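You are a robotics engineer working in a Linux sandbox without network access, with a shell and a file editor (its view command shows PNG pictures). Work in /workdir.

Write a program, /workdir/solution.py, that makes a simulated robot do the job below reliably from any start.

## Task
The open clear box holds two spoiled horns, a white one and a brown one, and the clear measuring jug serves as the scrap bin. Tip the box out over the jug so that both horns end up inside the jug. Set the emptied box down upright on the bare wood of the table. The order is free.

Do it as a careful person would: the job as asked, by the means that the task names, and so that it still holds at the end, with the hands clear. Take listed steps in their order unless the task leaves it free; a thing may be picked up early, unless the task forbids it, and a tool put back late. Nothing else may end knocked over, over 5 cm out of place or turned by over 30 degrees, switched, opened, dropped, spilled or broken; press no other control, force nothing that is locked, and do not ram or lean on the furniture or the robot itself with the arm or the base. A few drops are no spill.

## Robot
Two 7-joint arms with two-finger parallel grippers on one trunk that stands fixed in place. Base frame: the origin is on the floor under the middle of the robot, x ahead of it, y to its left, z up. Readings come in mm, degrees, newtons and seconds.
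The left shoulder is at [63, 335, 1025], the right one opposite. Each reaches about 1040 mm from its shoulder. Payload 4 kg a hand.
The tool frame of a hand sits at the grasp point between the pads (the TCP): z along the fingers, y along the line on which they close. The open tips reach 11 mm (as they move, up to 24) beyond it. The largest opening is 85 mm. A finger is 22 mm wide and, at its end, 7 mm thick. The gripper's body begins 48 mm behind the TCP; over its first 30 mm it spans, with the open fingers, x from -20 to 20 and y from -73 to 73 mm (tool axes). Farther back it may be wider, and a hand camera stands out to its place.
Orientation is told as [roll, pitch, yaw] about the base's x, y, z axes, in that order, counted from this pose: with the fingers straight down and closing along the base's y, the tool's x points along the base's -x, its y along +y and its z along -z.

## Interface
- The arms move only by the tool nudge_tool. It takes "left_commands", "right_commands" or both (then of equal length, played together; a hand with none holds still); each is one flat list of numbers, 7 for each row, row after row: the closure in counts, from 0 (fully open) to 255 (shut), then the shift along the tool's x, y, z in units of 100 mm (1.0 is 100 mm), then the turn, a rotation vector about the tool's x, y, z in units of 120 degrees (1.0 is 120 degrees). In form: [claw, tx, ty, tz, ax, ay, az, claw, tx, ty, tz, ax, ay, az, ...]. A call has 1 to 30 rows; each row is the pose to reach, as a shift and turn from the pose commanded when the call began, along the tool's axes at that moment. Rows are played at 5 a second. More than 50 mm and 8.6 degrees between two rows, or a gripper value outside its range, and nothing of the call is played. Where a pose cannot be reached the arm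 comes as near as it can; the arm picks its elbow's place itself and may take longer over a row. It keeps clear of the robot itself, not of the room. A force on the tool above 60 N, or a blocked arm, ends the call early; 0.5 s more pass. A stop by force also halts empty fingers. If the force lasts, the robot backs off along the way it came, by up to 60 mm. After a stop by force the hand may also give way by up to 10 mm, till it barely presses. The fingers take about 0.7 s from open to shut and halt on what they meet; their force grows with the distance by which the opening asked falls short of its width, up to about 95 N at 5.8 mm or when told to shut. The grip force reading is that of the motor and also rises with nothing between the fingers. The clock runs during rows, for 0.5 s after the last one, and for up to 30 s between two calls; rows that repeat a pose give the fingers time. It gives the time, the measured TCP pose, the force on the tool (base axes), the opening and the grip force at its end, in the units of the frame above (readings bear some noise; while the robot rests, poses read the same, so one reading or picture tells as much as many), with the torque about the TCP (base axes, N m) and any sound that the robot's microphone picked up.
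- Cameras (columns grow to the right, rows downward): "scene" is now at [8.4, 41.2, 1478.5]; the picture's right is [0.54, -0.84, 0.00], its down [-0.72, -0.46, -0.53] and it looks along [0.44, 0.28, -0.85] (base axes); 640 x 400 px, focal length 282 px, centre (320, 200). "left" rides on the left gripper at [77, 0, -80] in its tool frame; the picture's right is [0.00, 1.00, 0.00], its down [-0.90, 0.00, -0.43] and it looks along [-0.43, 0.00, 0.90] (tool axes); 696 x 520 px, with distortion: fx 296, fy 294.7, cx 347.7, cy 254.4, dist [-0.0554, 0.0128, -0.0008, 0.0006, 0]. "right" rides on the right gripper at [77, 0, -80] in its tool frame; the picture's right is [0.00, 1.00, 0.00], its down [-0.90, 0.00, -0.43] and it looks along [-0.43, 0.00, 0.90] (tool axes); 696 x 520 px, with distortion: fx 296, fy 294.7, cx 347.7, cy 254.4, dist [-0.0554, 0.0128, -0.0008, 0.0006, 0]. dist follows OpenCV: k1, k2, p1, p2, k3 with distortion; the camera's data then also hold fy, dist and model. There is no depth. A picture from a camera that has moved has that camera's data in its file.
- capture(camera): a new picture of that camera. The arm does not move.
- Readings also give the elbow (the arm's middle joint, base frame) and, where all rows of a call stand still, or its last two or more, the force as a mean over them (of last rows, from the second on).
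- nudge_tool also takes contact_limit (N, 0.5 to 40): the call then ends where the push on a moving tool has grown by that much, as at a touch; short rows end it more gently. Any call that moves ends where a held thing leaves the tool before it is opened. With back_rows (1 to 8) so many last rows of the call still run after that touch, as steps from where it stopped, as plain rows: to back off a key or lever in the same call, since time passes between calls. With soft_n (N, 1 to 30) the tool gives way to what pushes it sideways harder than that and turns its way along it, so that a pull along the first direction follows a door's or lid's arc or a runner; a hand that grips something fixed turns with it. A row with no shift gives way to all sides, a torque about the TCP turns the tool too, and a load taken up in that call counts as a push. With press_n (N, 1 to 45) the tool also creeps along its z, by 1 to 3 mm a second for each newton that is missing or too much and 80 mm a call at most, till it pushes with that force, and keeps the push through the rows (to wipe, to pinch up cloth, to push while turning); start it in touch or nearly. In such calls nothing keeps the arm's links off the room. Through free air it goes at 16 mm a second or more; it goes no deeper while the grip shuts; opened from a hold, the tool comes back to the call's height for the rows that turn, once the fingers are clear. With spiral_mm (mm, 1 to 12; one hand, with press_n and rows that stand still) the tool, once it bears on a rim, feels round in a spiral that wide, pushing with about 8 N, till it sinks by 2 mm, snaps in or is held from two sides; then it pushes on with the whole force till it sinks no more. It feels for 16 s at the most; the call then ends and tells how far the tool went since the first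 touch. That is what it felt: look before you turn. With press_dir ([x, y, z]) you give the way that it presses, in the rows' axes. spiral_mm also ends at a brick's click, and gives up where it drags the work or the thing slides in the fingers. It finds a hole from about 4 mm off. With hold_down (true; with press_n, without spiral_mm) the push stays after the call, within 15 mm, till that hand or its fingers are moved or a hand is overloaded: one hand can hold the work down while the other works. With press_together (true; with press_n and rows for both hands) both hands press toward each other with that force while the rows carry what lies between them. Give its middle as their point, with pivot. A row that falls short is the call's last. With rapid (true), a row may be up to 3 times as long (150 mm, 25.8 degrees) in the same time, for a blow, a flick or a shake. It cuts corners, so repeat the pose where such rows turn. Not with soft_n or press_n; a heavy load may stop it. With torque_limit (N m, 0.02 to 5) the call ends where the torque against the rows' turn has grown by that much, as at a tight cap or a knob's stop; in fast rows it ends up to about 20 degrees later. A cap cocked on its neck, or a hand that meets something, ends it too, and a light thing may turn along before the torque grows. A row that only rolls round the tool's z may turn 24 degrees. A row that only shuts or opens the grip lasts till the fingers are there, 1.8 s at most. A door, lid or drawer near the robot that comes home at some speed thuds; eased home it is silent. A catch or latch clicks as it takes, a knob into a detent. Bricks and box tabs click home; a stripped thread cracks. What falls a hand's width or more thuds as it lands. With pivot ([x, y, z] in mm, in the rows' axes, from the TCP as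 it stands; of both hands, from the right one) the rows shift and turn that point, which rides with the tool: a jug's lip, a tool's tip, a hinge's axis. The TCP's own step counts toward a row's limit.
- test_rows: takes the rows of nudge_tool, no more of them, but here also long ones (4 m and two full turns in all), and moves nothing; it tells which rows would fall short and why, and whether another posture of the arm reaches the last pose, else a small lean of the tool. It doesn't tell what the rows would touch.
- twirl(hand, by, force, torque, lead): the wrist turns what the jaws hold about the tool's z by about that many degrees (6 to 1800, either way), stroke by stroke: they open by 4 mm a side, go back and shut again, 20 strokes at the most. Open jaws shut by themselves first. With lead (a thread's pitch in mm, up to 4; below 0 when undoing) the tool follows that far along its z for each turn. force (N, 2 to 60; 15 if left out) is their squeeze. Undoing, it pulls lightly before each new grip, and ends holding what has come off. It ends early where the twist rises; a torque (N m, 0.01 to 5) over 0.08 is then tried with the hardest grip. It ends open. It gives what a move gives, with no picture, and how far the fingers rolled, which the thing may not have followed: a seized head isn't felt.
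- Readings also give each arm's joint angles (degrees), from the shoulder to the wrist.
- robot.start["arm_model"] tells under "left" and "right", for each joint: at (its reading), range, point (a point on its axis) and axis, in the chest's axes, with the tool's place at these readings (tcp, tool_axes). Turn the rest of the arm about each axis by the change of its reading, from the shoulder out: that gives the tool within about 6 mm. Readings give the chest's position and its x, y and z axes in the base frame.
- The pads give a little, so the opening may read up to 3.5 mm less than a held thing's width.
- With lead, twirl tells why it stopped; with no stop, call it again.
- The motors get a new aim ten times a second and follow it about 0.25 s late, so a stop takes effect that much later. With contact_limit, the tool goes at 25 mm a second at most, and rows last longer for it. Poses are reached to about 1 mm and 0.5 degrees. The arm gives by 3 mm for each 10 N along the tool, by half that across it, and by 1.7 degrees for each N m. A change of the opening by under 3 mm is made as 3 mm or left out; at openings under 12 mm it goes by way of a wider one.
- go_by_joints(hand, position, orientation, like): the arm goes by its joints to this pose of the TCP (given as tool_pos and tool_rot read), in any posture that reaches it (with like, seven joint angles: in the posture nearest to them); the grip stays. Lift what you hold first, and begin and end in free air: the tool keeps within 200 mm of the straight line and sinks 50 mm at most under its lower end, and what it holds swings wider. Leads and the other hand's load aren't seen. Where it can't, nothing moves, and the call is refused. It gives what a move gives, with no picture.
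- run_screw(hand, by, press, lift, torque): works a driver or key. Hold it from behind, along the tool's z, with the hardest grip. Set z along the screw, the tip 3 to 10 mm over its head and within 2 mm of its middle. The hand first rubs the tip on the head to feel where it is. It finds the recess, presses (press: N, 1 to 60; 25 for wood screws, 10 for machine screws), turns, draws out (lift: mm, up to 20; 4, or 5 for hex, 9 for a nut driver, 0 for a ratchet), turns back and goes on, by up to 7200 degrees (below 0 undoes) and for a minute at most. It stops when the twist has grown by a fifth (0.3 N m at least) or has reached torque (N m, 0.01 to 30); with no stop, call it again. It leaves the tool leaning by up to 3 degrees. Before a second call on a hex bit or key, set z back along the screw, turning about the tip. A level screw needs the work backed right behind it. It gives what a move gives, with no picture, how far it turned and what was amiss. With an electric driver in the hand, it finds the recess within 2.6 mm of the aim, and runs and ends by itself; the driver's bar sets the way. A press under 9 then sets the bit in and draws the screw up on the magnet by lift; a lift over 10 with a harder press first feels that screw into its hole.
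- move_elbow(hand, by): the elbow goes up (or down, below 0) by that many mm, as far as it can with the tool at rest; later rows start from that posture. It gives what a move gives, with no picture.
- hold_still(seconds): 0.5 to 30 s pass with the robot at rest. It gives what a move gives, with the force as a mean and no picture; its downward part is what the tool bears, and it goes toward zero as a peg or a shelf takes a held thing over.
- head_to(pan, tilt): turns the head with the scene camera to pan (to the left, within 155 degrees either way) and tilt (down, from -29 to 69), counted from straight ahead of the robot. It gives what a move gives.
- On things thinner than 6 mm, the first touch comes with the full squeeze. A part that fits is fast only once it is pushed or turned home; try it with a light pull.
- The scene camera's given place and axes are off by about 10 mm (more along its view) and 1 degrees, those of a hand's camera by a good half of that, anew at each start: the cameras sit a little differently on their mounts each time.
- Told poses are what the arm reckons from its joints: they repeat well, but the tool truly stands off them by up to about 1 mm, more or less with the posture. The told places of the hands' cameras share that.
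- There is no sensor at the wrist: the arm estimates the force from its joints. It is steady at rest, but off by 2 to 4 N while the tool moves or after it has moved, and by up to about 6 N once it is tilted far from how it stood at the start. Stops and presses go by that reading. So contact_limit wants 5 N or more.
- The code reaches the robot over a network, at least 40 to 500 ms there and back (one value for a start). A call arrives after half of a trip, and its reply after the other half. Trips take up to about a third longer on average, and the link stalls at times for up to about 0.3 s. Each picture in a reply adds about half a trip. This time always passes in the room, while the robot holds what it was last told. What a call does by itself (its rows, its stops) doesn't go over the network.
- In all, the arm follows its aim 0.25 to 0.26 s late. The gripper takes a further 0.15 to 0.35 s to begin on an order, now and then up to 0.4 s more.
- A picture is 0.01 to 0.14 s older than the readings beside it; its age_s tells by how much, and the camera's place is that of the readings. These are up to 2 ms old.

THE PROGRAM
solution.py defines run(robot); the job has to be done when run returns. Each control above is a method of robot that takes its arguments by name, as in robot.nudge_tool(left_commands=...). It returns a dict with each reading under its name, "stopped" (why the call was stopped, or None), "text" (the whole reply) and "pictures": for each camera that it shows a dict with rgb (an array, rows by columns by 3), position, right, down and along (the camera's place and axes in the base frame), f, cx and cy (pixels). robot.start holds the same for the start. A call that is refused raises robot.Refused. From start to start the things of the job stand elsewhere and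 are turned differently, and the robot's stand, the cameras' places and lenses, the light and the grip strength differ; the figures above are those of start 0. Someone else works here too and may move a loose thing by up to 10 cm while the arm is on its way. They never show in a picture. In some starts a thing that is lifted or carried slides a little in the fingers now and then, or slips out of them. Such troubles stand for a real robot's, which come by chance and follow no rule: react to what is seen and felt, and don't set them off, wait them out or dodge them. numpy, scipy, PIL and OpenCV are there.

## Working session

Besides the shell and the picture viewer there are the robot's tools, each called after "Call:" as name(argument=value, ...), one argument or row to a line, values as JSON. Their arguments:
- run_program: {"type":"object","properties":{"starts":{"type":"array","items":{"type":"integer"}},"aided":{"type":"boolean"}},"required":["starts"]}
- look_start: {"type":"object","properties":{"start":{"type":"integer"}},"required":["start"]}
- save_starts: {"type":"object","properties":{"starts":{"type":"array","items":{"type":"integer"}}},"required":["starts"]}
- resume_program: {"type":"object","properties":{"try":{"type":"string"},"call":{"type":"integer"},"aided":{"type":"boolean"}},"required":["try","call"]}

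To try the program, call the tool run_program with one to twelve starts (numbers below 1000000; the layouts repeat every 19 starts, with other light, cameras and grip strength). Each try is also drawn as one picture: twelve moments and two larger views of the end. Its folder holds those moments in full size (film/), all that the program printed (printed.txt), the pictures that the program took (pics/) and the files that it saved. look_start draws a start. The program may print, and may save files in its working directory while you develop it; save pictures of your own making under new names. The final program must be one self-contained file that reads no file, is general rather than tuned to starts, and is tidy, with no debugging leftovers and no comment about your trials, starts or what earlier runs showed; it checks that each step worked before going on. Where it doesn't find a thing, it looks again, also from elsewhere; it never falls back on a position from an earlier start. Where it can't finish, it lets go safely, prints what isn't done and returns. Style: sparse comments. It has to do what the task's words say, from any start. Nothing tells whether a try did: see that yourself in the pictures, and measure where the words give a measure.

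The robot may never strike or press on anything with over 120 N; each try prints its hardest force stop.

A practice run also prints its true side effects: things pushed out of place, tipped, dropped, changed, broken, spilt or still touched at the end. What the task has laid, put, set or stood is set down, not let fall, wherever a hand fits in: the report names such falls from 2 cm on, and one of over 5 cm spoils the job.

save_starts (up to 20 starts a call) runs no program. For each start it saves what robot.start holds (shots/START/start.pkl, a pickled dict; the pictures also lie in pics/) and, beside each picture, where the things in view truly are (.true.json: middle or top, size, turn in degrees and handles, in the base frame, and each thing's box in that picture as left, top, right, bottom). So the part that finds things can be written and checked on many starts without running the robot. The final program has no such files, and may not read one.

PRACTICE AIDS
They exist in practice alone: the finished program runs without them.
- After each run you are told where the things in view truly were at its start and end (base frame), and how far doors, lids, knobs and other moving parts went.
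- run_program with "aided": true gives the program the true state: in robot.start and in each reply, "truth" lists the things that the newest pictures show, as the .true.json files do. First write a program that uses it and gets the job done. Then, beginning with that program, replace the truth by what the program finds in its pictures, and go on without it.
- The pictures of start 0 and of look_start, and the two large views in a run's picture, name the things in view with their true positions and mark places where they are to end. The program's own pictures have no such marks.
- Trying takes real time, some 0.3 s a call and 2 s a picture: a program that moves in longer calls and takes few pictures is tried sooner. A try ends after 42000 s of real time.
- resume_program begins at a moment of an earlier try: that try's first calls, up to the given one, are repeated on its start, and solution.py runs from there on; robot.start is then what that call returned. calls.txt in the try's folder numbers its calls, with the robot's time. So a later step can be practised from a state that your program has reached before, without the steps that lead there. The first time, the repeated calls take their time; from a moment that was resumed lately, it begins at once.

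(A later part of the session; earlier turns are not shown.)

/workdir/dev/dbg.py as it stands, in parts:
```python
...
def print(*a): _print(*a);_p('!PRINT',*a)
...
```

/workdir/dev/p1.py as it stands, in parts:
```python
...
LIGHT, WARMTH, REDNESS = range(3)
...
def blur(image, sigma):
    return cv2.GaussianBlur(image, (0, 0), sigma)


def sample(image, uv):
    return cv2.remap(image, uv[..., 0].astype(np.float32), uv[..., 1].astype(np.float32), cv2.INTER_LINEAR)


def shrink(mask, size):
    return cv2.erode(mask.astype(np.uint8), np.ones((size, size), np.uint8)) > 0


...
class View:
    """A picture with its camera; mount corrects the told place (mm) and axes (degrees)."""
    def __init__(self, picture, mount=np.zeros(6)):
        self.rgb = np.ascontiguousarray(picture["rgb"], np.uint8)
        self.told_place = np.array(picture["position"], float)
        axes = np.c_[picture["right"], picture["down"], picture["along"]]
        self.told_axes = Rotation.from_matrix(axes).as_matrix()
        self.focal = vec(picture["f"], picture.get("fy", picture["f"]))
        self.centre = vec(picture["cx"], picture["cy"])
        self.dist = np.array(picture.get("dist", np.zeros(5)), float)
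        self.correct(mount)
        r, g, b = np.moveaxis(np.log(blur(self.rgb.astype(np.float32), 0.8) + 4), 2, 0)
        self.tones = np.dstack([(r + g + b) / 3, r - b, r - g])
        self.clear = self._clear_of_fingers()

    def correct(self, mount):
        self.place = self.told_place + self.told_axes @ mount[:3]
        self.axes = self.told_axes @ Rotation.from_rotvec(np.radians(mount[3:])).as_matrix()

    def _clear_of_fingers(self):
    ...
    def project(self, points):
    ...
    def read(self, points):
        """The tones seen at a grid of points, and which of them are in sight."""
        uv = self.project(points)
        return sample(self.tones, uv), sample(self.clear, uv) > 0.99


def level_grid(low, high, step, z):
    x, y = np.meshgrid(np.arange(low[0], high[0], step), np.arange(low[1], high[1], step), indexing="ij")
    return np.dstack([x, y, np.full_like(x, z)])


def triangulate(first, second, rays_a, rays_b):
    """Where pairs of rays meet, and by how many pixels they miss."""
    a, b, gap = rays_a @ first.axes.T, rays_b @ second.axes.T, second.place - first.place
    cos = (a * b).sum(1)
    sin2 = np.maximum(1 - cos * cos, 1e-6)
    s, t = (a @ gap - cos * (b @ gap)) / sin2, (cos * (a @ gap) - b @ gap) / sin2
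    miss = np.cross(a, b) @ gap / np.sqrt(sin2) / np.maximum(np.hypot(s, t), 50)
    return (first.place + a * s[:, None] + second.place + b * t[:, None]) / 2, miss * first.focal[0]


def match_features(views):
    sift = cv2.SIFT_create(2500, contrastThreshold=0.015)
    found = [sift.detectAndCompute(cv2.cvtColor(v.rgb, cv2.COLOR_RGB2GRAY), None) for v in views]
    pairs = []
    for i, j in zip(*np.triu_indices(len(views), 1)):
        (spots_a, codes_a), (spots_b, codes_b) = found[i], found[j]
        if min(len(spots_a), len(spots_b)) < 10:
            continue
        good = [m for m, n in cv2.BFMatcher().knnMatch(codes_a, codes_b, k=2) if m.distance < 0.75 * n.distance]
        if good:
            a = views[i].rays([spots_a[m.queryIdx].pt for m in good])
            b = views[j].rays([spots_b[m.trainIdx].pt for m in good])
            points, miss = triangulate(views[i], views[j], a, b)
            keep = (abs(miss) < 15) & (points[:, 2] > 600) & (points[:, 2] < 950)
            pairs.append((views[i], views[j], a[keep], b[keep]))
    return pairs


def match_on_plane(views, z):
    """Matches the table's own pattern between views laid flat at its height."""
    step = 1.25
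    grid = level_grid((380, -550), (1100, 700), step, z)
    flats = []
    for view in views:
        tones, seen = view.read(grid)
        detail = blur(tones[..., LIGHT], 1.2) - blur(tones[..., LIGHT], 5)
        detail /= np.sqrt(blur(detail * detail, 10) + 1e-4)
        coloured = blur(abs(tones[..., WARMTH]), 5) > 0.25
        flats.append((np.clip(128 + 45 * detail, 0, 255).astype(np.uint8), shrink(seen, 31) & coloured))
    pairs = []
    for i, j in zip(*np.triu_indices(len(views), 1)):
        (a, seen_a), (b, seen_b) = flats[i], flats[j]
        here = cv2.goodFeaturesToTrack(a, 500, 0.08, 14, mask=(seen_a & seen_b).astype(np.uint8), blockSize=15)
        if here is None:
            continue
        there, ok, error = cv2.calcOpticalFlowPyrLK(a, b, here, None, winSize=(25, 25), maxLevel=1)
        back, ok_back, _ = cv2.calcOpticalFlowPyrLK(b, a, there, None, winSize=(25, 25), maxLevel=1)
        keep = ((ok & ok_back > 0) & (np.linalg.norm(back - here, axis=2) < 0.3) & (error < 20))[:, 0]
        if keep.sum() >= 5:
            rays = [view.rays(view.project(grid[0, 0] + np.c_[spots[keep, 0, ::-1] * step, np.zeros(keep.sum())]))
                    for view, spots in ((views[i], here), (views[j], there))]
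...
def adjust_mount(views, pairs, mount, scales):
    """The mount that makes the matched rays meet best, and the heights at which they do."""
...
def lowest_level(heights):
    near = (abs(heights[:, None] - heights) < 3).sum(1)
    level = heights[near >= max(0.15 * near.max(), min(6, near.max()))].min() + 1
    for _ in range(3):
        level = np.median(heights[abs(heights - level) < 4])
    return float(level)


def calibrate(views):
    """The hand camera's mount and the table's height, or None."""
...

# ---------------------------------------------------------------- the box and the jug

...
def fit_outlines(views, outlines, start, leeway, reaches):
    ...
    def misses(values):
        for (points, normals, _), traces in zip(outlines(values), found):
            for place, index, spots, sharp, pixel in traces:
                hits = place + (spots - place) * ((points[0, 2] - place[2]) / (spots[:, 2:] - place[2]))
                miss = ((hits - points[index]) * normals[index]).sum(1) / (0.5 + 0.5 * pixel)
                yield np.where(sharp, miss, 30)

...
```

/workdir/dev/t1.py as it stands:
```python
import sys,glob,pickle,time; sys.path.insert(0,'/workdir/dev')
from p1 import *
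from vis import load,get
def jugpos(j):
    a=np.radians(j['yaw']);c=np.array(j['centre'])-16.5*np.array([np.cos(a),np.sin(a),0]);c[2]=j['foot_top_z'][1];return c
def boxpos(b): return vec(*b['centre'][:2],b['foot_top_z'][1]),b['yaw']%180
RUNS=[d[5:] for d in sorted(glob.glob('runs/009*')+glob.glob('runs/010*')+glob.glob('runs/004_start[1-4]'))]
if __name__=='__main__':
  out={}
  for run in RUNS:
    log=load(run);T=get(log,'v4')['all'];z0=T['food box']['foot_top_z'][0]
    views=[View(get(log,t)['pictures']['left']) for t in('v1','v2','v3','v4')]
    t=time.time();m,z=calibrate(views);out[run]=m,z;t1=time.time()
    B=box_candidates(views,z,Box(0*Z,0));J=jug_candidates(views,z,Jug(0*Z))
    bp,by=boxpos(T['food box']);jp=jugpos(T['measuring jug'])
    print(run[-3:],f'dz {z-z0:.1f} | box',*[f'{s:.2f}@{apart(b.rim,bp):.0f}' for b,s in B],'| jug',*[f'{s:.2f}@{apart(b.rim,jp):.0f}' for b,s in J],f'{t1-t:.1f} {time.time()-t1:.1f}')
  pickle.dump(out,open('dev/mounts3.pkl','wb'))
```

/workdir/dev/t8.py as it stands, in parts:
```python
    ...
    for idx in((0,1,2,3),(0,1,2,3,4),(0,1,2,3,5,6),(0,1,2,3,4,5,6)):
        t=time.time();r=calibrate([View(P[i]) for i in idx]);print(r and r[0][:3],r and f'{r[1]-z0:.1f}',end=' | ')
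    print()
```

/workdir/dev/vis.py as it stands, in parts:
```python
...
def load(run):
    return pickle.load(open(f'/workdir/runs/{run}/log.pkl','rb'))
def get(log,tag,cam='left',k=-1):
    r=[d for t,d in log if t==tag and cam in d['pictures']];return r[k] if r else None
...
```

```bash
cd /workdir; cat > dev/t9.py <<'E'
import sys; sys.path.insert(0,'/workdir/dev')
from t1 import *
np.set_printoptions(precision=1,suppress=True,linewidth=220)
for run in sys.argv[1:]:
    log=load(run);z0=log[-1][1]['all']['food box']['foot_top_z'][0]
    V=[View(d['pictures']['left']) for t,d in log if 'left' in d['pictures']]
    pairs=match_features(V);m,h=adjust_mount(V,pairs,np.zeros(6),(3,1,.4))
    H=lambda h:np.histogram(h-z0,np.arange(-24,28,2))[0]
    print(run,[len(p[2]) for p in pairs]);print(m,f'{lowest_level(h)-z0:.1f}',H(h))
    for k in range(2):
        pairs=match_on_plane(V,lowest_level(h));m,h=adjust_mount(V,pairs,m,(.5,.3));print(m,f'{lowest_level(h)-z0:.1f}',H(h),sum(len(p[2]) for p in pairs))
    if '207' in run: cv2.imwrite('/tmp/m.png',cv2.resize(np.vstack([np.hstack([v.rgb for v in V[:4]]),np.hstack([v.rgb for v in V[4:7]]+[V[0].rgb*0])]),None,fx=.42,fy=.42,interpolation=cv2.INTER_AREA)[...,::-1])
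E
python3 dev/t9.py 012_start207 012_start209; grep -E 'nudge' runs/012_start207/out.txt | cut -c1-120
```

```text
012_start207 [18, 113, 77, 202, 50, 53, 52, 31, 8, 8, 53, 141, 78, 71, 102, 91, 18, 127, 29, 57, 9]
[-5.9  1.4 -8.6  0.2  0.8  0.1] -10.4 [ 0  0  2  1  5 11 23 25  8  9  6  9 14 32 46 40 34 61 70 87 77 45 37 29 24]
[ -3.4  -0.1 -10.2  -0.    0.6  -0.2] -4.8 [ 6  5  1  0  2  2  4  8 41 51 38 23 47 38 36 16 11  7 19  6  2  0  1  0  0] 581
[-3.3 -1.1 -9.5 -0.   0.5 -0.3] -4.5 [ 0  0  0  0  1  4  4 14 31 47 54 41 84 39 13 23 19 21  9  1  1  1  0  0  1] 619
012_start209 [4, 71, 40, 171, 39, 29, 21, 29, 7, 13, 41, 63, 57, 61, 95, 61, 15, 62, 24, 50, 12]
[ 3.2  4.6  1.3 -0.   0.  -0.1] 1.1 [ 0  1  2  3  2  3  0  2  3 12 24 37 77 76 24 18 10 12 10 33 45 92 89 19 16]
[ 3.5  6.   1.   0.1  0.1 -0.1] 2.4 [  0   0   0   0   0   0   0   2   7  20  26  51 217 252 111  41  27   4   1   1   0   0   0   0   0] 770
[ 3.4  6.2  1.   0.1  0.1 -0.1] 2.5 [  0   0   0   0   0   0   0   3   9  18  23  48 211 252 115  37  33   5   2   4   0   1   0   0   0] 772
nudge <module><_run_code 15.5 [488.4, 430.0, 1111.1] [33.4, 16.9, -169.1] w 85.1 F [2.1, -1.1, -1.3] q [-20, 15, 24, 90,
nudge <module><_run_code 19.1 [481.0, 130.4, 1130.3] [0.1, 25.2, -179.8] w 85.1 F [0.8, 0.0, -1.1] q [25, 6, -10, 90, 17
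nudge <module><_run_code 22.3 [489.5, -110.3, 1099.4] [-5.3, 17.8, 178.0] w 85.1 F [1.9, 1.2, -1.7] q [50, 39, -12, 44, 
nudge <module><_run_code 25.0 [489.2, 40.0, 1100.2] [-33.6, 16.6, 169.1] w 85.1 F [2.4, 0.1, -0.5] q [51, 34, -6, 60, 38
nudge <module><_run_code 28.3 [419.6, 129.9, 1100.0] [0.0, 52.2, -179.5] w 85.1 F [1.6, -0.8, -1.4] q [51, -6, -8, 125, 
nudge <module><_run_code 32.6 [639.9, 198.7, 1109.8] [0.1, -0.1, 179.9] w 85.1 F [0.5, 0.6, -0.3] q [14, 44, 8, 28, -6, 
```

View /tmp/m.png

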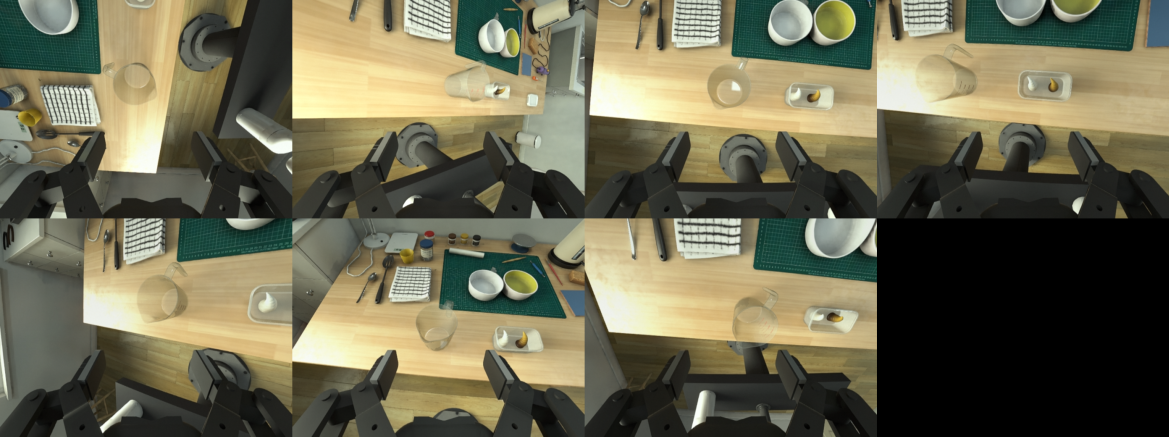

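```bash
cd /workdir; cat > dev/t10.py <<'E'
import sys; sys.path.insert(0,'/workdir/dev')
from t1 import *
np.set_printoptions(precision=1,suppress=True,linewidth=220)
for run in sys.argv[1:]:
    log=load(run);z0=log[-1][1]['all']['food box']['foot_top_z'][0]
    P=[d['pictures']['left'] for t,d in log if 'left' in d['pictures']];V=[View(p) for p in P]
    print(run,[round(p.get('age_s',0),2) for p in P],[k for k in P[0]],P[0]['f'],P[0]['dist'])
    m,z=calibrate(V)
    for a,b,ra,rb in match_on_plane(V,z0+1):
        pt,e=triangulate(a,b,ra,rb);print(f'{V.index(a)}{V.index(b)}:n{len(e)} z{np.median(pt[:,2])-z0:.0f}±{np.median(abs(pt[:,2]-np.median(pt[:,2]))):.0f} e{np.median(e):.1f}',end=' | ')
    print()
    for k in range(7):
        r=calibrate([View(p) for i,p in enumerate(P) if i!=k]);print(k,r[0][:3],f'{r[1]-z0:.1f}',end=' | ')
    print()
E
python3 dev/t10.py 012_start207 012_start202
```

```text
012_start207 [0.05, 0.03, 0.03, 0.03, 0.05, 0.04, 0.04] ['position', 'right', 'down', 'along', 'f', 'cx', 'cy', 'fy', 'dist', 'model', 'age_s', 'rgb'] 296.0 [-0.1  0.  -0.   0.   0. ]
01:n16 z1±0 e-1.4 | 02:n55 z-4±1 e-0.1 | 03:n32 z10±1 e-0.9 | 04:n35 z7±1 e-0.5 | 05:n16 z-6±3 e-0.2 | 06:n32 z0±0 e-0.1 | 12:n23 z2±3 e-1.4 | 13:n5 z3±0 e-2.1 | 14:n13 z2±3 e-1.8 | 15:n14 z-4±1 e-1.9 | 16:n18 z4±4 e-1.0 | 23:n70 z7±2 e-0.7 | 24:n39 z2±1 e-0.4 | 25:n50 z-2±2 e-0.2 | 26:n49 z2±1 e-0.3 | 34:n40 z12±1 e-0.3 | 35:n44 z8±1 e0.3 | 36:n42 z3±1 e-1.6 | 45:n21 z-1±3 e0.1 | 46:n35 z1±1 e-0.8 | 56:n22 z-1±2 e-0.7 | 
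0 [-11.5  -8.2  -8.2] 2.3 | 1 [-2.5 -1.  -9.9] -4.2 | 2 [ -3.   -0.2 -10.4] -5.7 | 3 [-6.8 -2.3 -5.4] -0.6 | 4 [ -2.1 -11.2  -4.8] -2.0 | 5 [ -1.7  -2.8 -31.1] -52.6 | 6 [ -0.8   0.5 -22.2] -16.1 | 
012_start202 [0.03, 0.06, 0.03, 0.04, 0.06, 0.06, 0.02] ['position', 'right', 'down', 'along', 'f', 'cx', 'cy', 'fy', 'dist', 'model', 'age_s', 'rgb'] 296.0 [-0.1  0.  -0.   0.   0. ]
01:n35 z3±0 e0.7 | 02:n57 z4±1 e-0.1 | 03:n41 z4±1 e-0.0 | 04:n50 z-2±1 e0.1 | 05:n32 z6±0 e0.3 | 06:n40 z5±0 e0.0 | 12:n38 z3±1 e0.7 | 13:n24 z3±0 e0.6 | 14:n27 z2±0 e0.5 | 15:n27 z2±1 e0.7 | 16:n24 z1±1 e0.2 | 23:n77 z4±1 e-0.1 | 24:n57 z1±1 e-0.2 | 25:n70 z3±2 e0.3 | 26:n55 z4±1 e0.0 | 34:n49 z8±1 e0.1 | 35:n31 z5±0 e0.1 | 36:n46 z4±1 e0.0 | 45:n34 z4±1 e-0.2 | 46:n48 z3±0 e0.2 | 56:n27 z3±1 e0.2 | 
0 [-1.2  3.5 -2.9] 2.9 | 1 [-2.3  0.3 -3.9] 3.3 | 2 [-2.3  1.7 -3.6] 3.3 | 3 [-2.3  1.5 -5.9] -0.4 | 4 [-2.7  4.3 -3.7] 4.6 | 5 [-2.3  1.7 -3.3] 2.0 | 6 [-2.6  1.4 -3.9] 2.4 | 
```

```bash
cd /workdir; python3 - <<'E'
s=open('/workdir/dev/p1.py').read()
a=s.index('def triangulate');b=s.index('# ---------------------------------------------------------------- the box and')
s=s[:a]+'''def match_features(views):
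    """Rays to coloured spots that two views share, as (view, view, rays, rays), and the heights of those spots."""
    sift = cv2.SIFT_create(2500, contrastThreshold=0.015)
    found = [sift.detectAndCompute(cv2.cvtColor(view.rgb, cv2.COLOR_RGB2GRAY),
                                   np.uint8(view.clear * view.coloured)) for view in views]
    pairs, heights = [], []
    for i, j in zip(*np.triu_indices(len(views), 1)):
        (spots_a, codes_a), (spots_b, codes_b) = found[i], found[j]
        if min(len(spots_a), len(spots_b)) < 10:
            continue
        good = [m for m, n in cv2.BFMatcher().knnMatch(codes_a, codes_b, k=2) if m.distance < 0.8 * n.distance]
        if good:
            rays_a = views[i].rays([spots_a[m.queryIdx].pt for m in good])
            rays_b = views[j].rays([spots_b[m.trainIdx].pt for m in good])
            levels = np.arange(600, 950, 2.0)[:, None, None]
            gaps = np.linalg.norm(on_level(views[i].place, rays_a @ views[i].axes.T, levels)
                                  - on_level(views[j].place, rays_b @ views[j].axes.T, levels), axis=2)
            keep = gaps.min(0) < 30
            pairs.append((i, j, rays_a[keep], rays_b[keep]))
            heights += list(levels.ravel()[gaps.argmin(0)[keep]])
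    return pairs, heights


def match_on_plane(views, z):
    """Matches the table's own pattern between views laid flat at its height."""
    step = 1.25
    grid = level_grid((380, -550), (1100, 700), step, z)
    flats = []
    for view in views:
        tones, seen = view.read(grid)
        detail = blur(tones[..., LIGHT], 1.2) - blur(tones[..., LIGHT], 5)
        detail /= np.sqrt(blur(detail * detail, 10) + 1e-4)
        usable = shrink(seen, 31) & (sample(view.coloured, view.project(grid)) > 0)
        flats.append((np.clip(128 + 45 * detail, 0, 255).astype(np.uint8), usable))
    pairs = []
    for i, j in zip(*np.triu_indices(len(views), 1)):
        (a, usable_a), (b, usable_b) = flats[i], flats[j]
        here = cv2.goodFeaturesToTrack(a, 500, 0.08, 14, mask=np.uint8(usable_a & usable_b), blockSize=15)
        if here is None:
            continue
        there, ok, error = cv2.calcOpticalFlowPyrLK(a, b, here, None, winSize=(25, 25), maxLevel=1)
        back, ok_back, _ = cv2.calcOpticalFlowPyrLK(b, a, there, None, winSize=(25, 25), maxLevel=1)
        keep = ((ok & ok_back > 0) & (np.linalg.norm(back - here, axis=2) < 0.3) & (error < 20))[:, 0]
        if keep.sum() >= 5:
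            rays = [view.rays(view.project(grid[0, 0] + np.c_[spots[keep, 0, ::-1] * step, np.zeros(keep.sum())]))
                    for view, spots in ((views[i], here), (views[j], there))]
            pairs.append((i, j, *rays))
    return pairs


def adjust(views, pairs, values, scales):
    """Makes matched rays meet on one level. Values: its height, the mount, and a small turn for each view."""
    owners = [np.concatenate([np.full(len(pair[2]), pair[k]) for pair in pairs]) for k in (0, 1)]
    rays = [np.vstack([pair[k] for pair in pairs]) for k in (2, 3)]
    leeway = np.r_[np.inf, [6] * 3, [0.5] * 3, [0.1] * 3 * len(views)]

    def gaps(trial):
        for view, turn in zip(views, trial[7:].reshape(-1, 3)):
            view.correct(trial[1:7] + np.r_[0, 0, 0, turn])
        places, axes = np.array([view.place for view in views]), np.array([view.axes for view in views])
        a, b = (on_level(places[owner], np.einsum("nij,nj->ni", axes[owner], ray), trial[0])
                for owner, ray in zip(owners, rays))
        return (a - b)[:, :2]

    for scale in scales:
        weights = 1 / (1 + (gaps(values) ** 2).sum(1, keepdims=True) / scale ** 2) / max(scale, 2)
        values = least_squares(lambda v: np.r_[(gaps(v) * weights).ravel(), v / leeway], values, max_nfev=4).x
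    return values, int((np.linalg.norm(gaps(values), axis=1) < 3).sum())


def calibrate(views):
    """The hand camera's mount and the table's height, or None."""
    pairs, heights = match_features(views)
    if len(heights) < 30:
        return None
    values = np.r_[np.median(heights), np.zeros(6 + 3 * len(views))]
    values, _ = adjust(views, pairs, values, (20, 12, 8, 5, 3, 3))
    pairs = match_on_plane(views, values[0])
    if not pairs:
        return None
    values, agreeing = adjust(views, pairs, values, (4, 2, 2))
    return (values[1:7], float(values[0])) if agreeing >= 60 else None


'''+s[b:]
s=s.replace('''        self.clear = self._clear_of_fingers()
''','''        self.coloured = np.uint8(blur(np.maximum(r - b, g - r), 5) > 0.22)
        self.clear = self._clear_of_fingers()
''')
s=s.replace('''def level_grid(''','''def on_level(place, directions, z):
    return place + directions * ((z - place[..., 2:]) / np.minimum(directions[..., 2:], -0.05))


def level_grid(''')
s=s.replace("hits = place + (spots - place) * ((points[0, 2] - place[2]) / (spots[:, 2:] - place[2]))","hits = on_level(place, spots - place, points[0, 2])")
open('/workdir/dev/p1.py','w').write(s)
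E
cat > dev/t8.py <<'E'
import sys; sys.path.insert(0,'/workdir/dev')
from t1 import *
np.set_printoptions(precision=1,suppress=True,linewidth=200)
for d in sorted(glob.glob('runs/012*')):
    run=d[5:];log=load(run);z0=log[-1][1]['all']['food box']['foot_top_z'][0]
    P=[d['pictures']['left'] for t,d in log if 'left' in d['pictures']];print(run[-3:],end=' ')
    for idx in((0,1,2,3),(0,1,2,3,4),(0,1,2,3,5,6),(0,1,2,3,4,5),(0,1,2,3,4,5,6)):
        t=time.time();r=calibrate([View(P[i]) for i in idx]);print(r and r[0][:3],r and f'{r[1]-z0:.1f}',end=' | ')
    print(f'{time.time()-t:.1f}s')
o=[]
for run in RUNS:
    log=load(run);z0=get(log,'v4')['all']['food box']['foot_top_z'][0]
    r=calibrate([View(get(log,t)['pictures']['left']) for t in('v1','v2','v3','v4')]);o.append(r[1]-z0 if r else np.nan)
print(np.array(o))
E
python3 dev/t8.py
```

```text
200 [ 3.8  2.5 -0.5] 2.4 | [ 3.9  2.  -0.3] 1.8 | [ 4.3  2.7 -1.8] 2.9 | [ 3.9  2.3 -0.6] 2.3 | [ 4.2  2.2 -1.2] 2.5 | 1.7s
202 [-3.8 -0.4 -1.2] 1.7 | [-3.  -0.1 -2.6] 2.6 | [-3.5  0.2 -3.4] 2.5 | [-3.2 -0.  -3. ] 2.9 | [-3.1  0.  -3.4] 2.7 | 1.8s
206 [ 4.6 -1.4 -2. ] 3.6 | [ 4.6 -1.2 -2.9] 3.8 | [ 4.6 -2.2 -1. ] 2.4 | [ 4.7 -1.7 -2.3] 3.3 | [ 4.8 -1.8 -2.3] 3.0 | 1.7s
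207 [-0.8 -0.3 -1.2] -1.5 | [-1.5  0.3 -5.2] 0.6 | [-1.2 -0.7 -3.2] 0.1 | [-2.3  0.4 -4.8] 0.3 | [-2.  -0.2 -4.1] 0.5 | 1.7s
208 [6.6 0.3 1.9] 2.8 | [ 6.4 -0.3  3. ] 2.1 | [ 6.4 -0.4  3.3] 2.3 | [ 6.2 -0.5  3.5] 2.1 | [ 6.2 -0.6  3.5] 2.1 | 1.6s
209 [2.7 4.6 2.5] 1.6 | [2.6 4.  3.2] 1.2 | [2.8 4.9 1.4] 2.3 | [2.7 4.5 2.4] 1.9 | [2.8 4.3 2.2] 1.8 | 1.6s
210 [-4.4 -2.5  3.8] 2.2 | [-4.5 -2.6  3.4] 1.9 | [-4.7 -3.   4.5] 1.6 | [-4.7 -2.9  4.2] 1.6 | [-4.6 -3.   4. ] 1.7 | 1.7s
211 [-3.3  7.1  0.2] 0.6 | [-3.   8.9 -2.3] 1.9 | [-3.4  7.7 -1.4] 1.7 | [-3.3  8.5 -1.6] 1.6 | [-3.4  8.3 -1.5] 1.7 | 1.5s
[ 1.7  1.7  8.2  8.8  8.   3.9  2.1  3.7  3.1  3.   1.5  4.1  1.7  0.3  2.5 18.5  0.7  4.1  2.7 -0.7]
```

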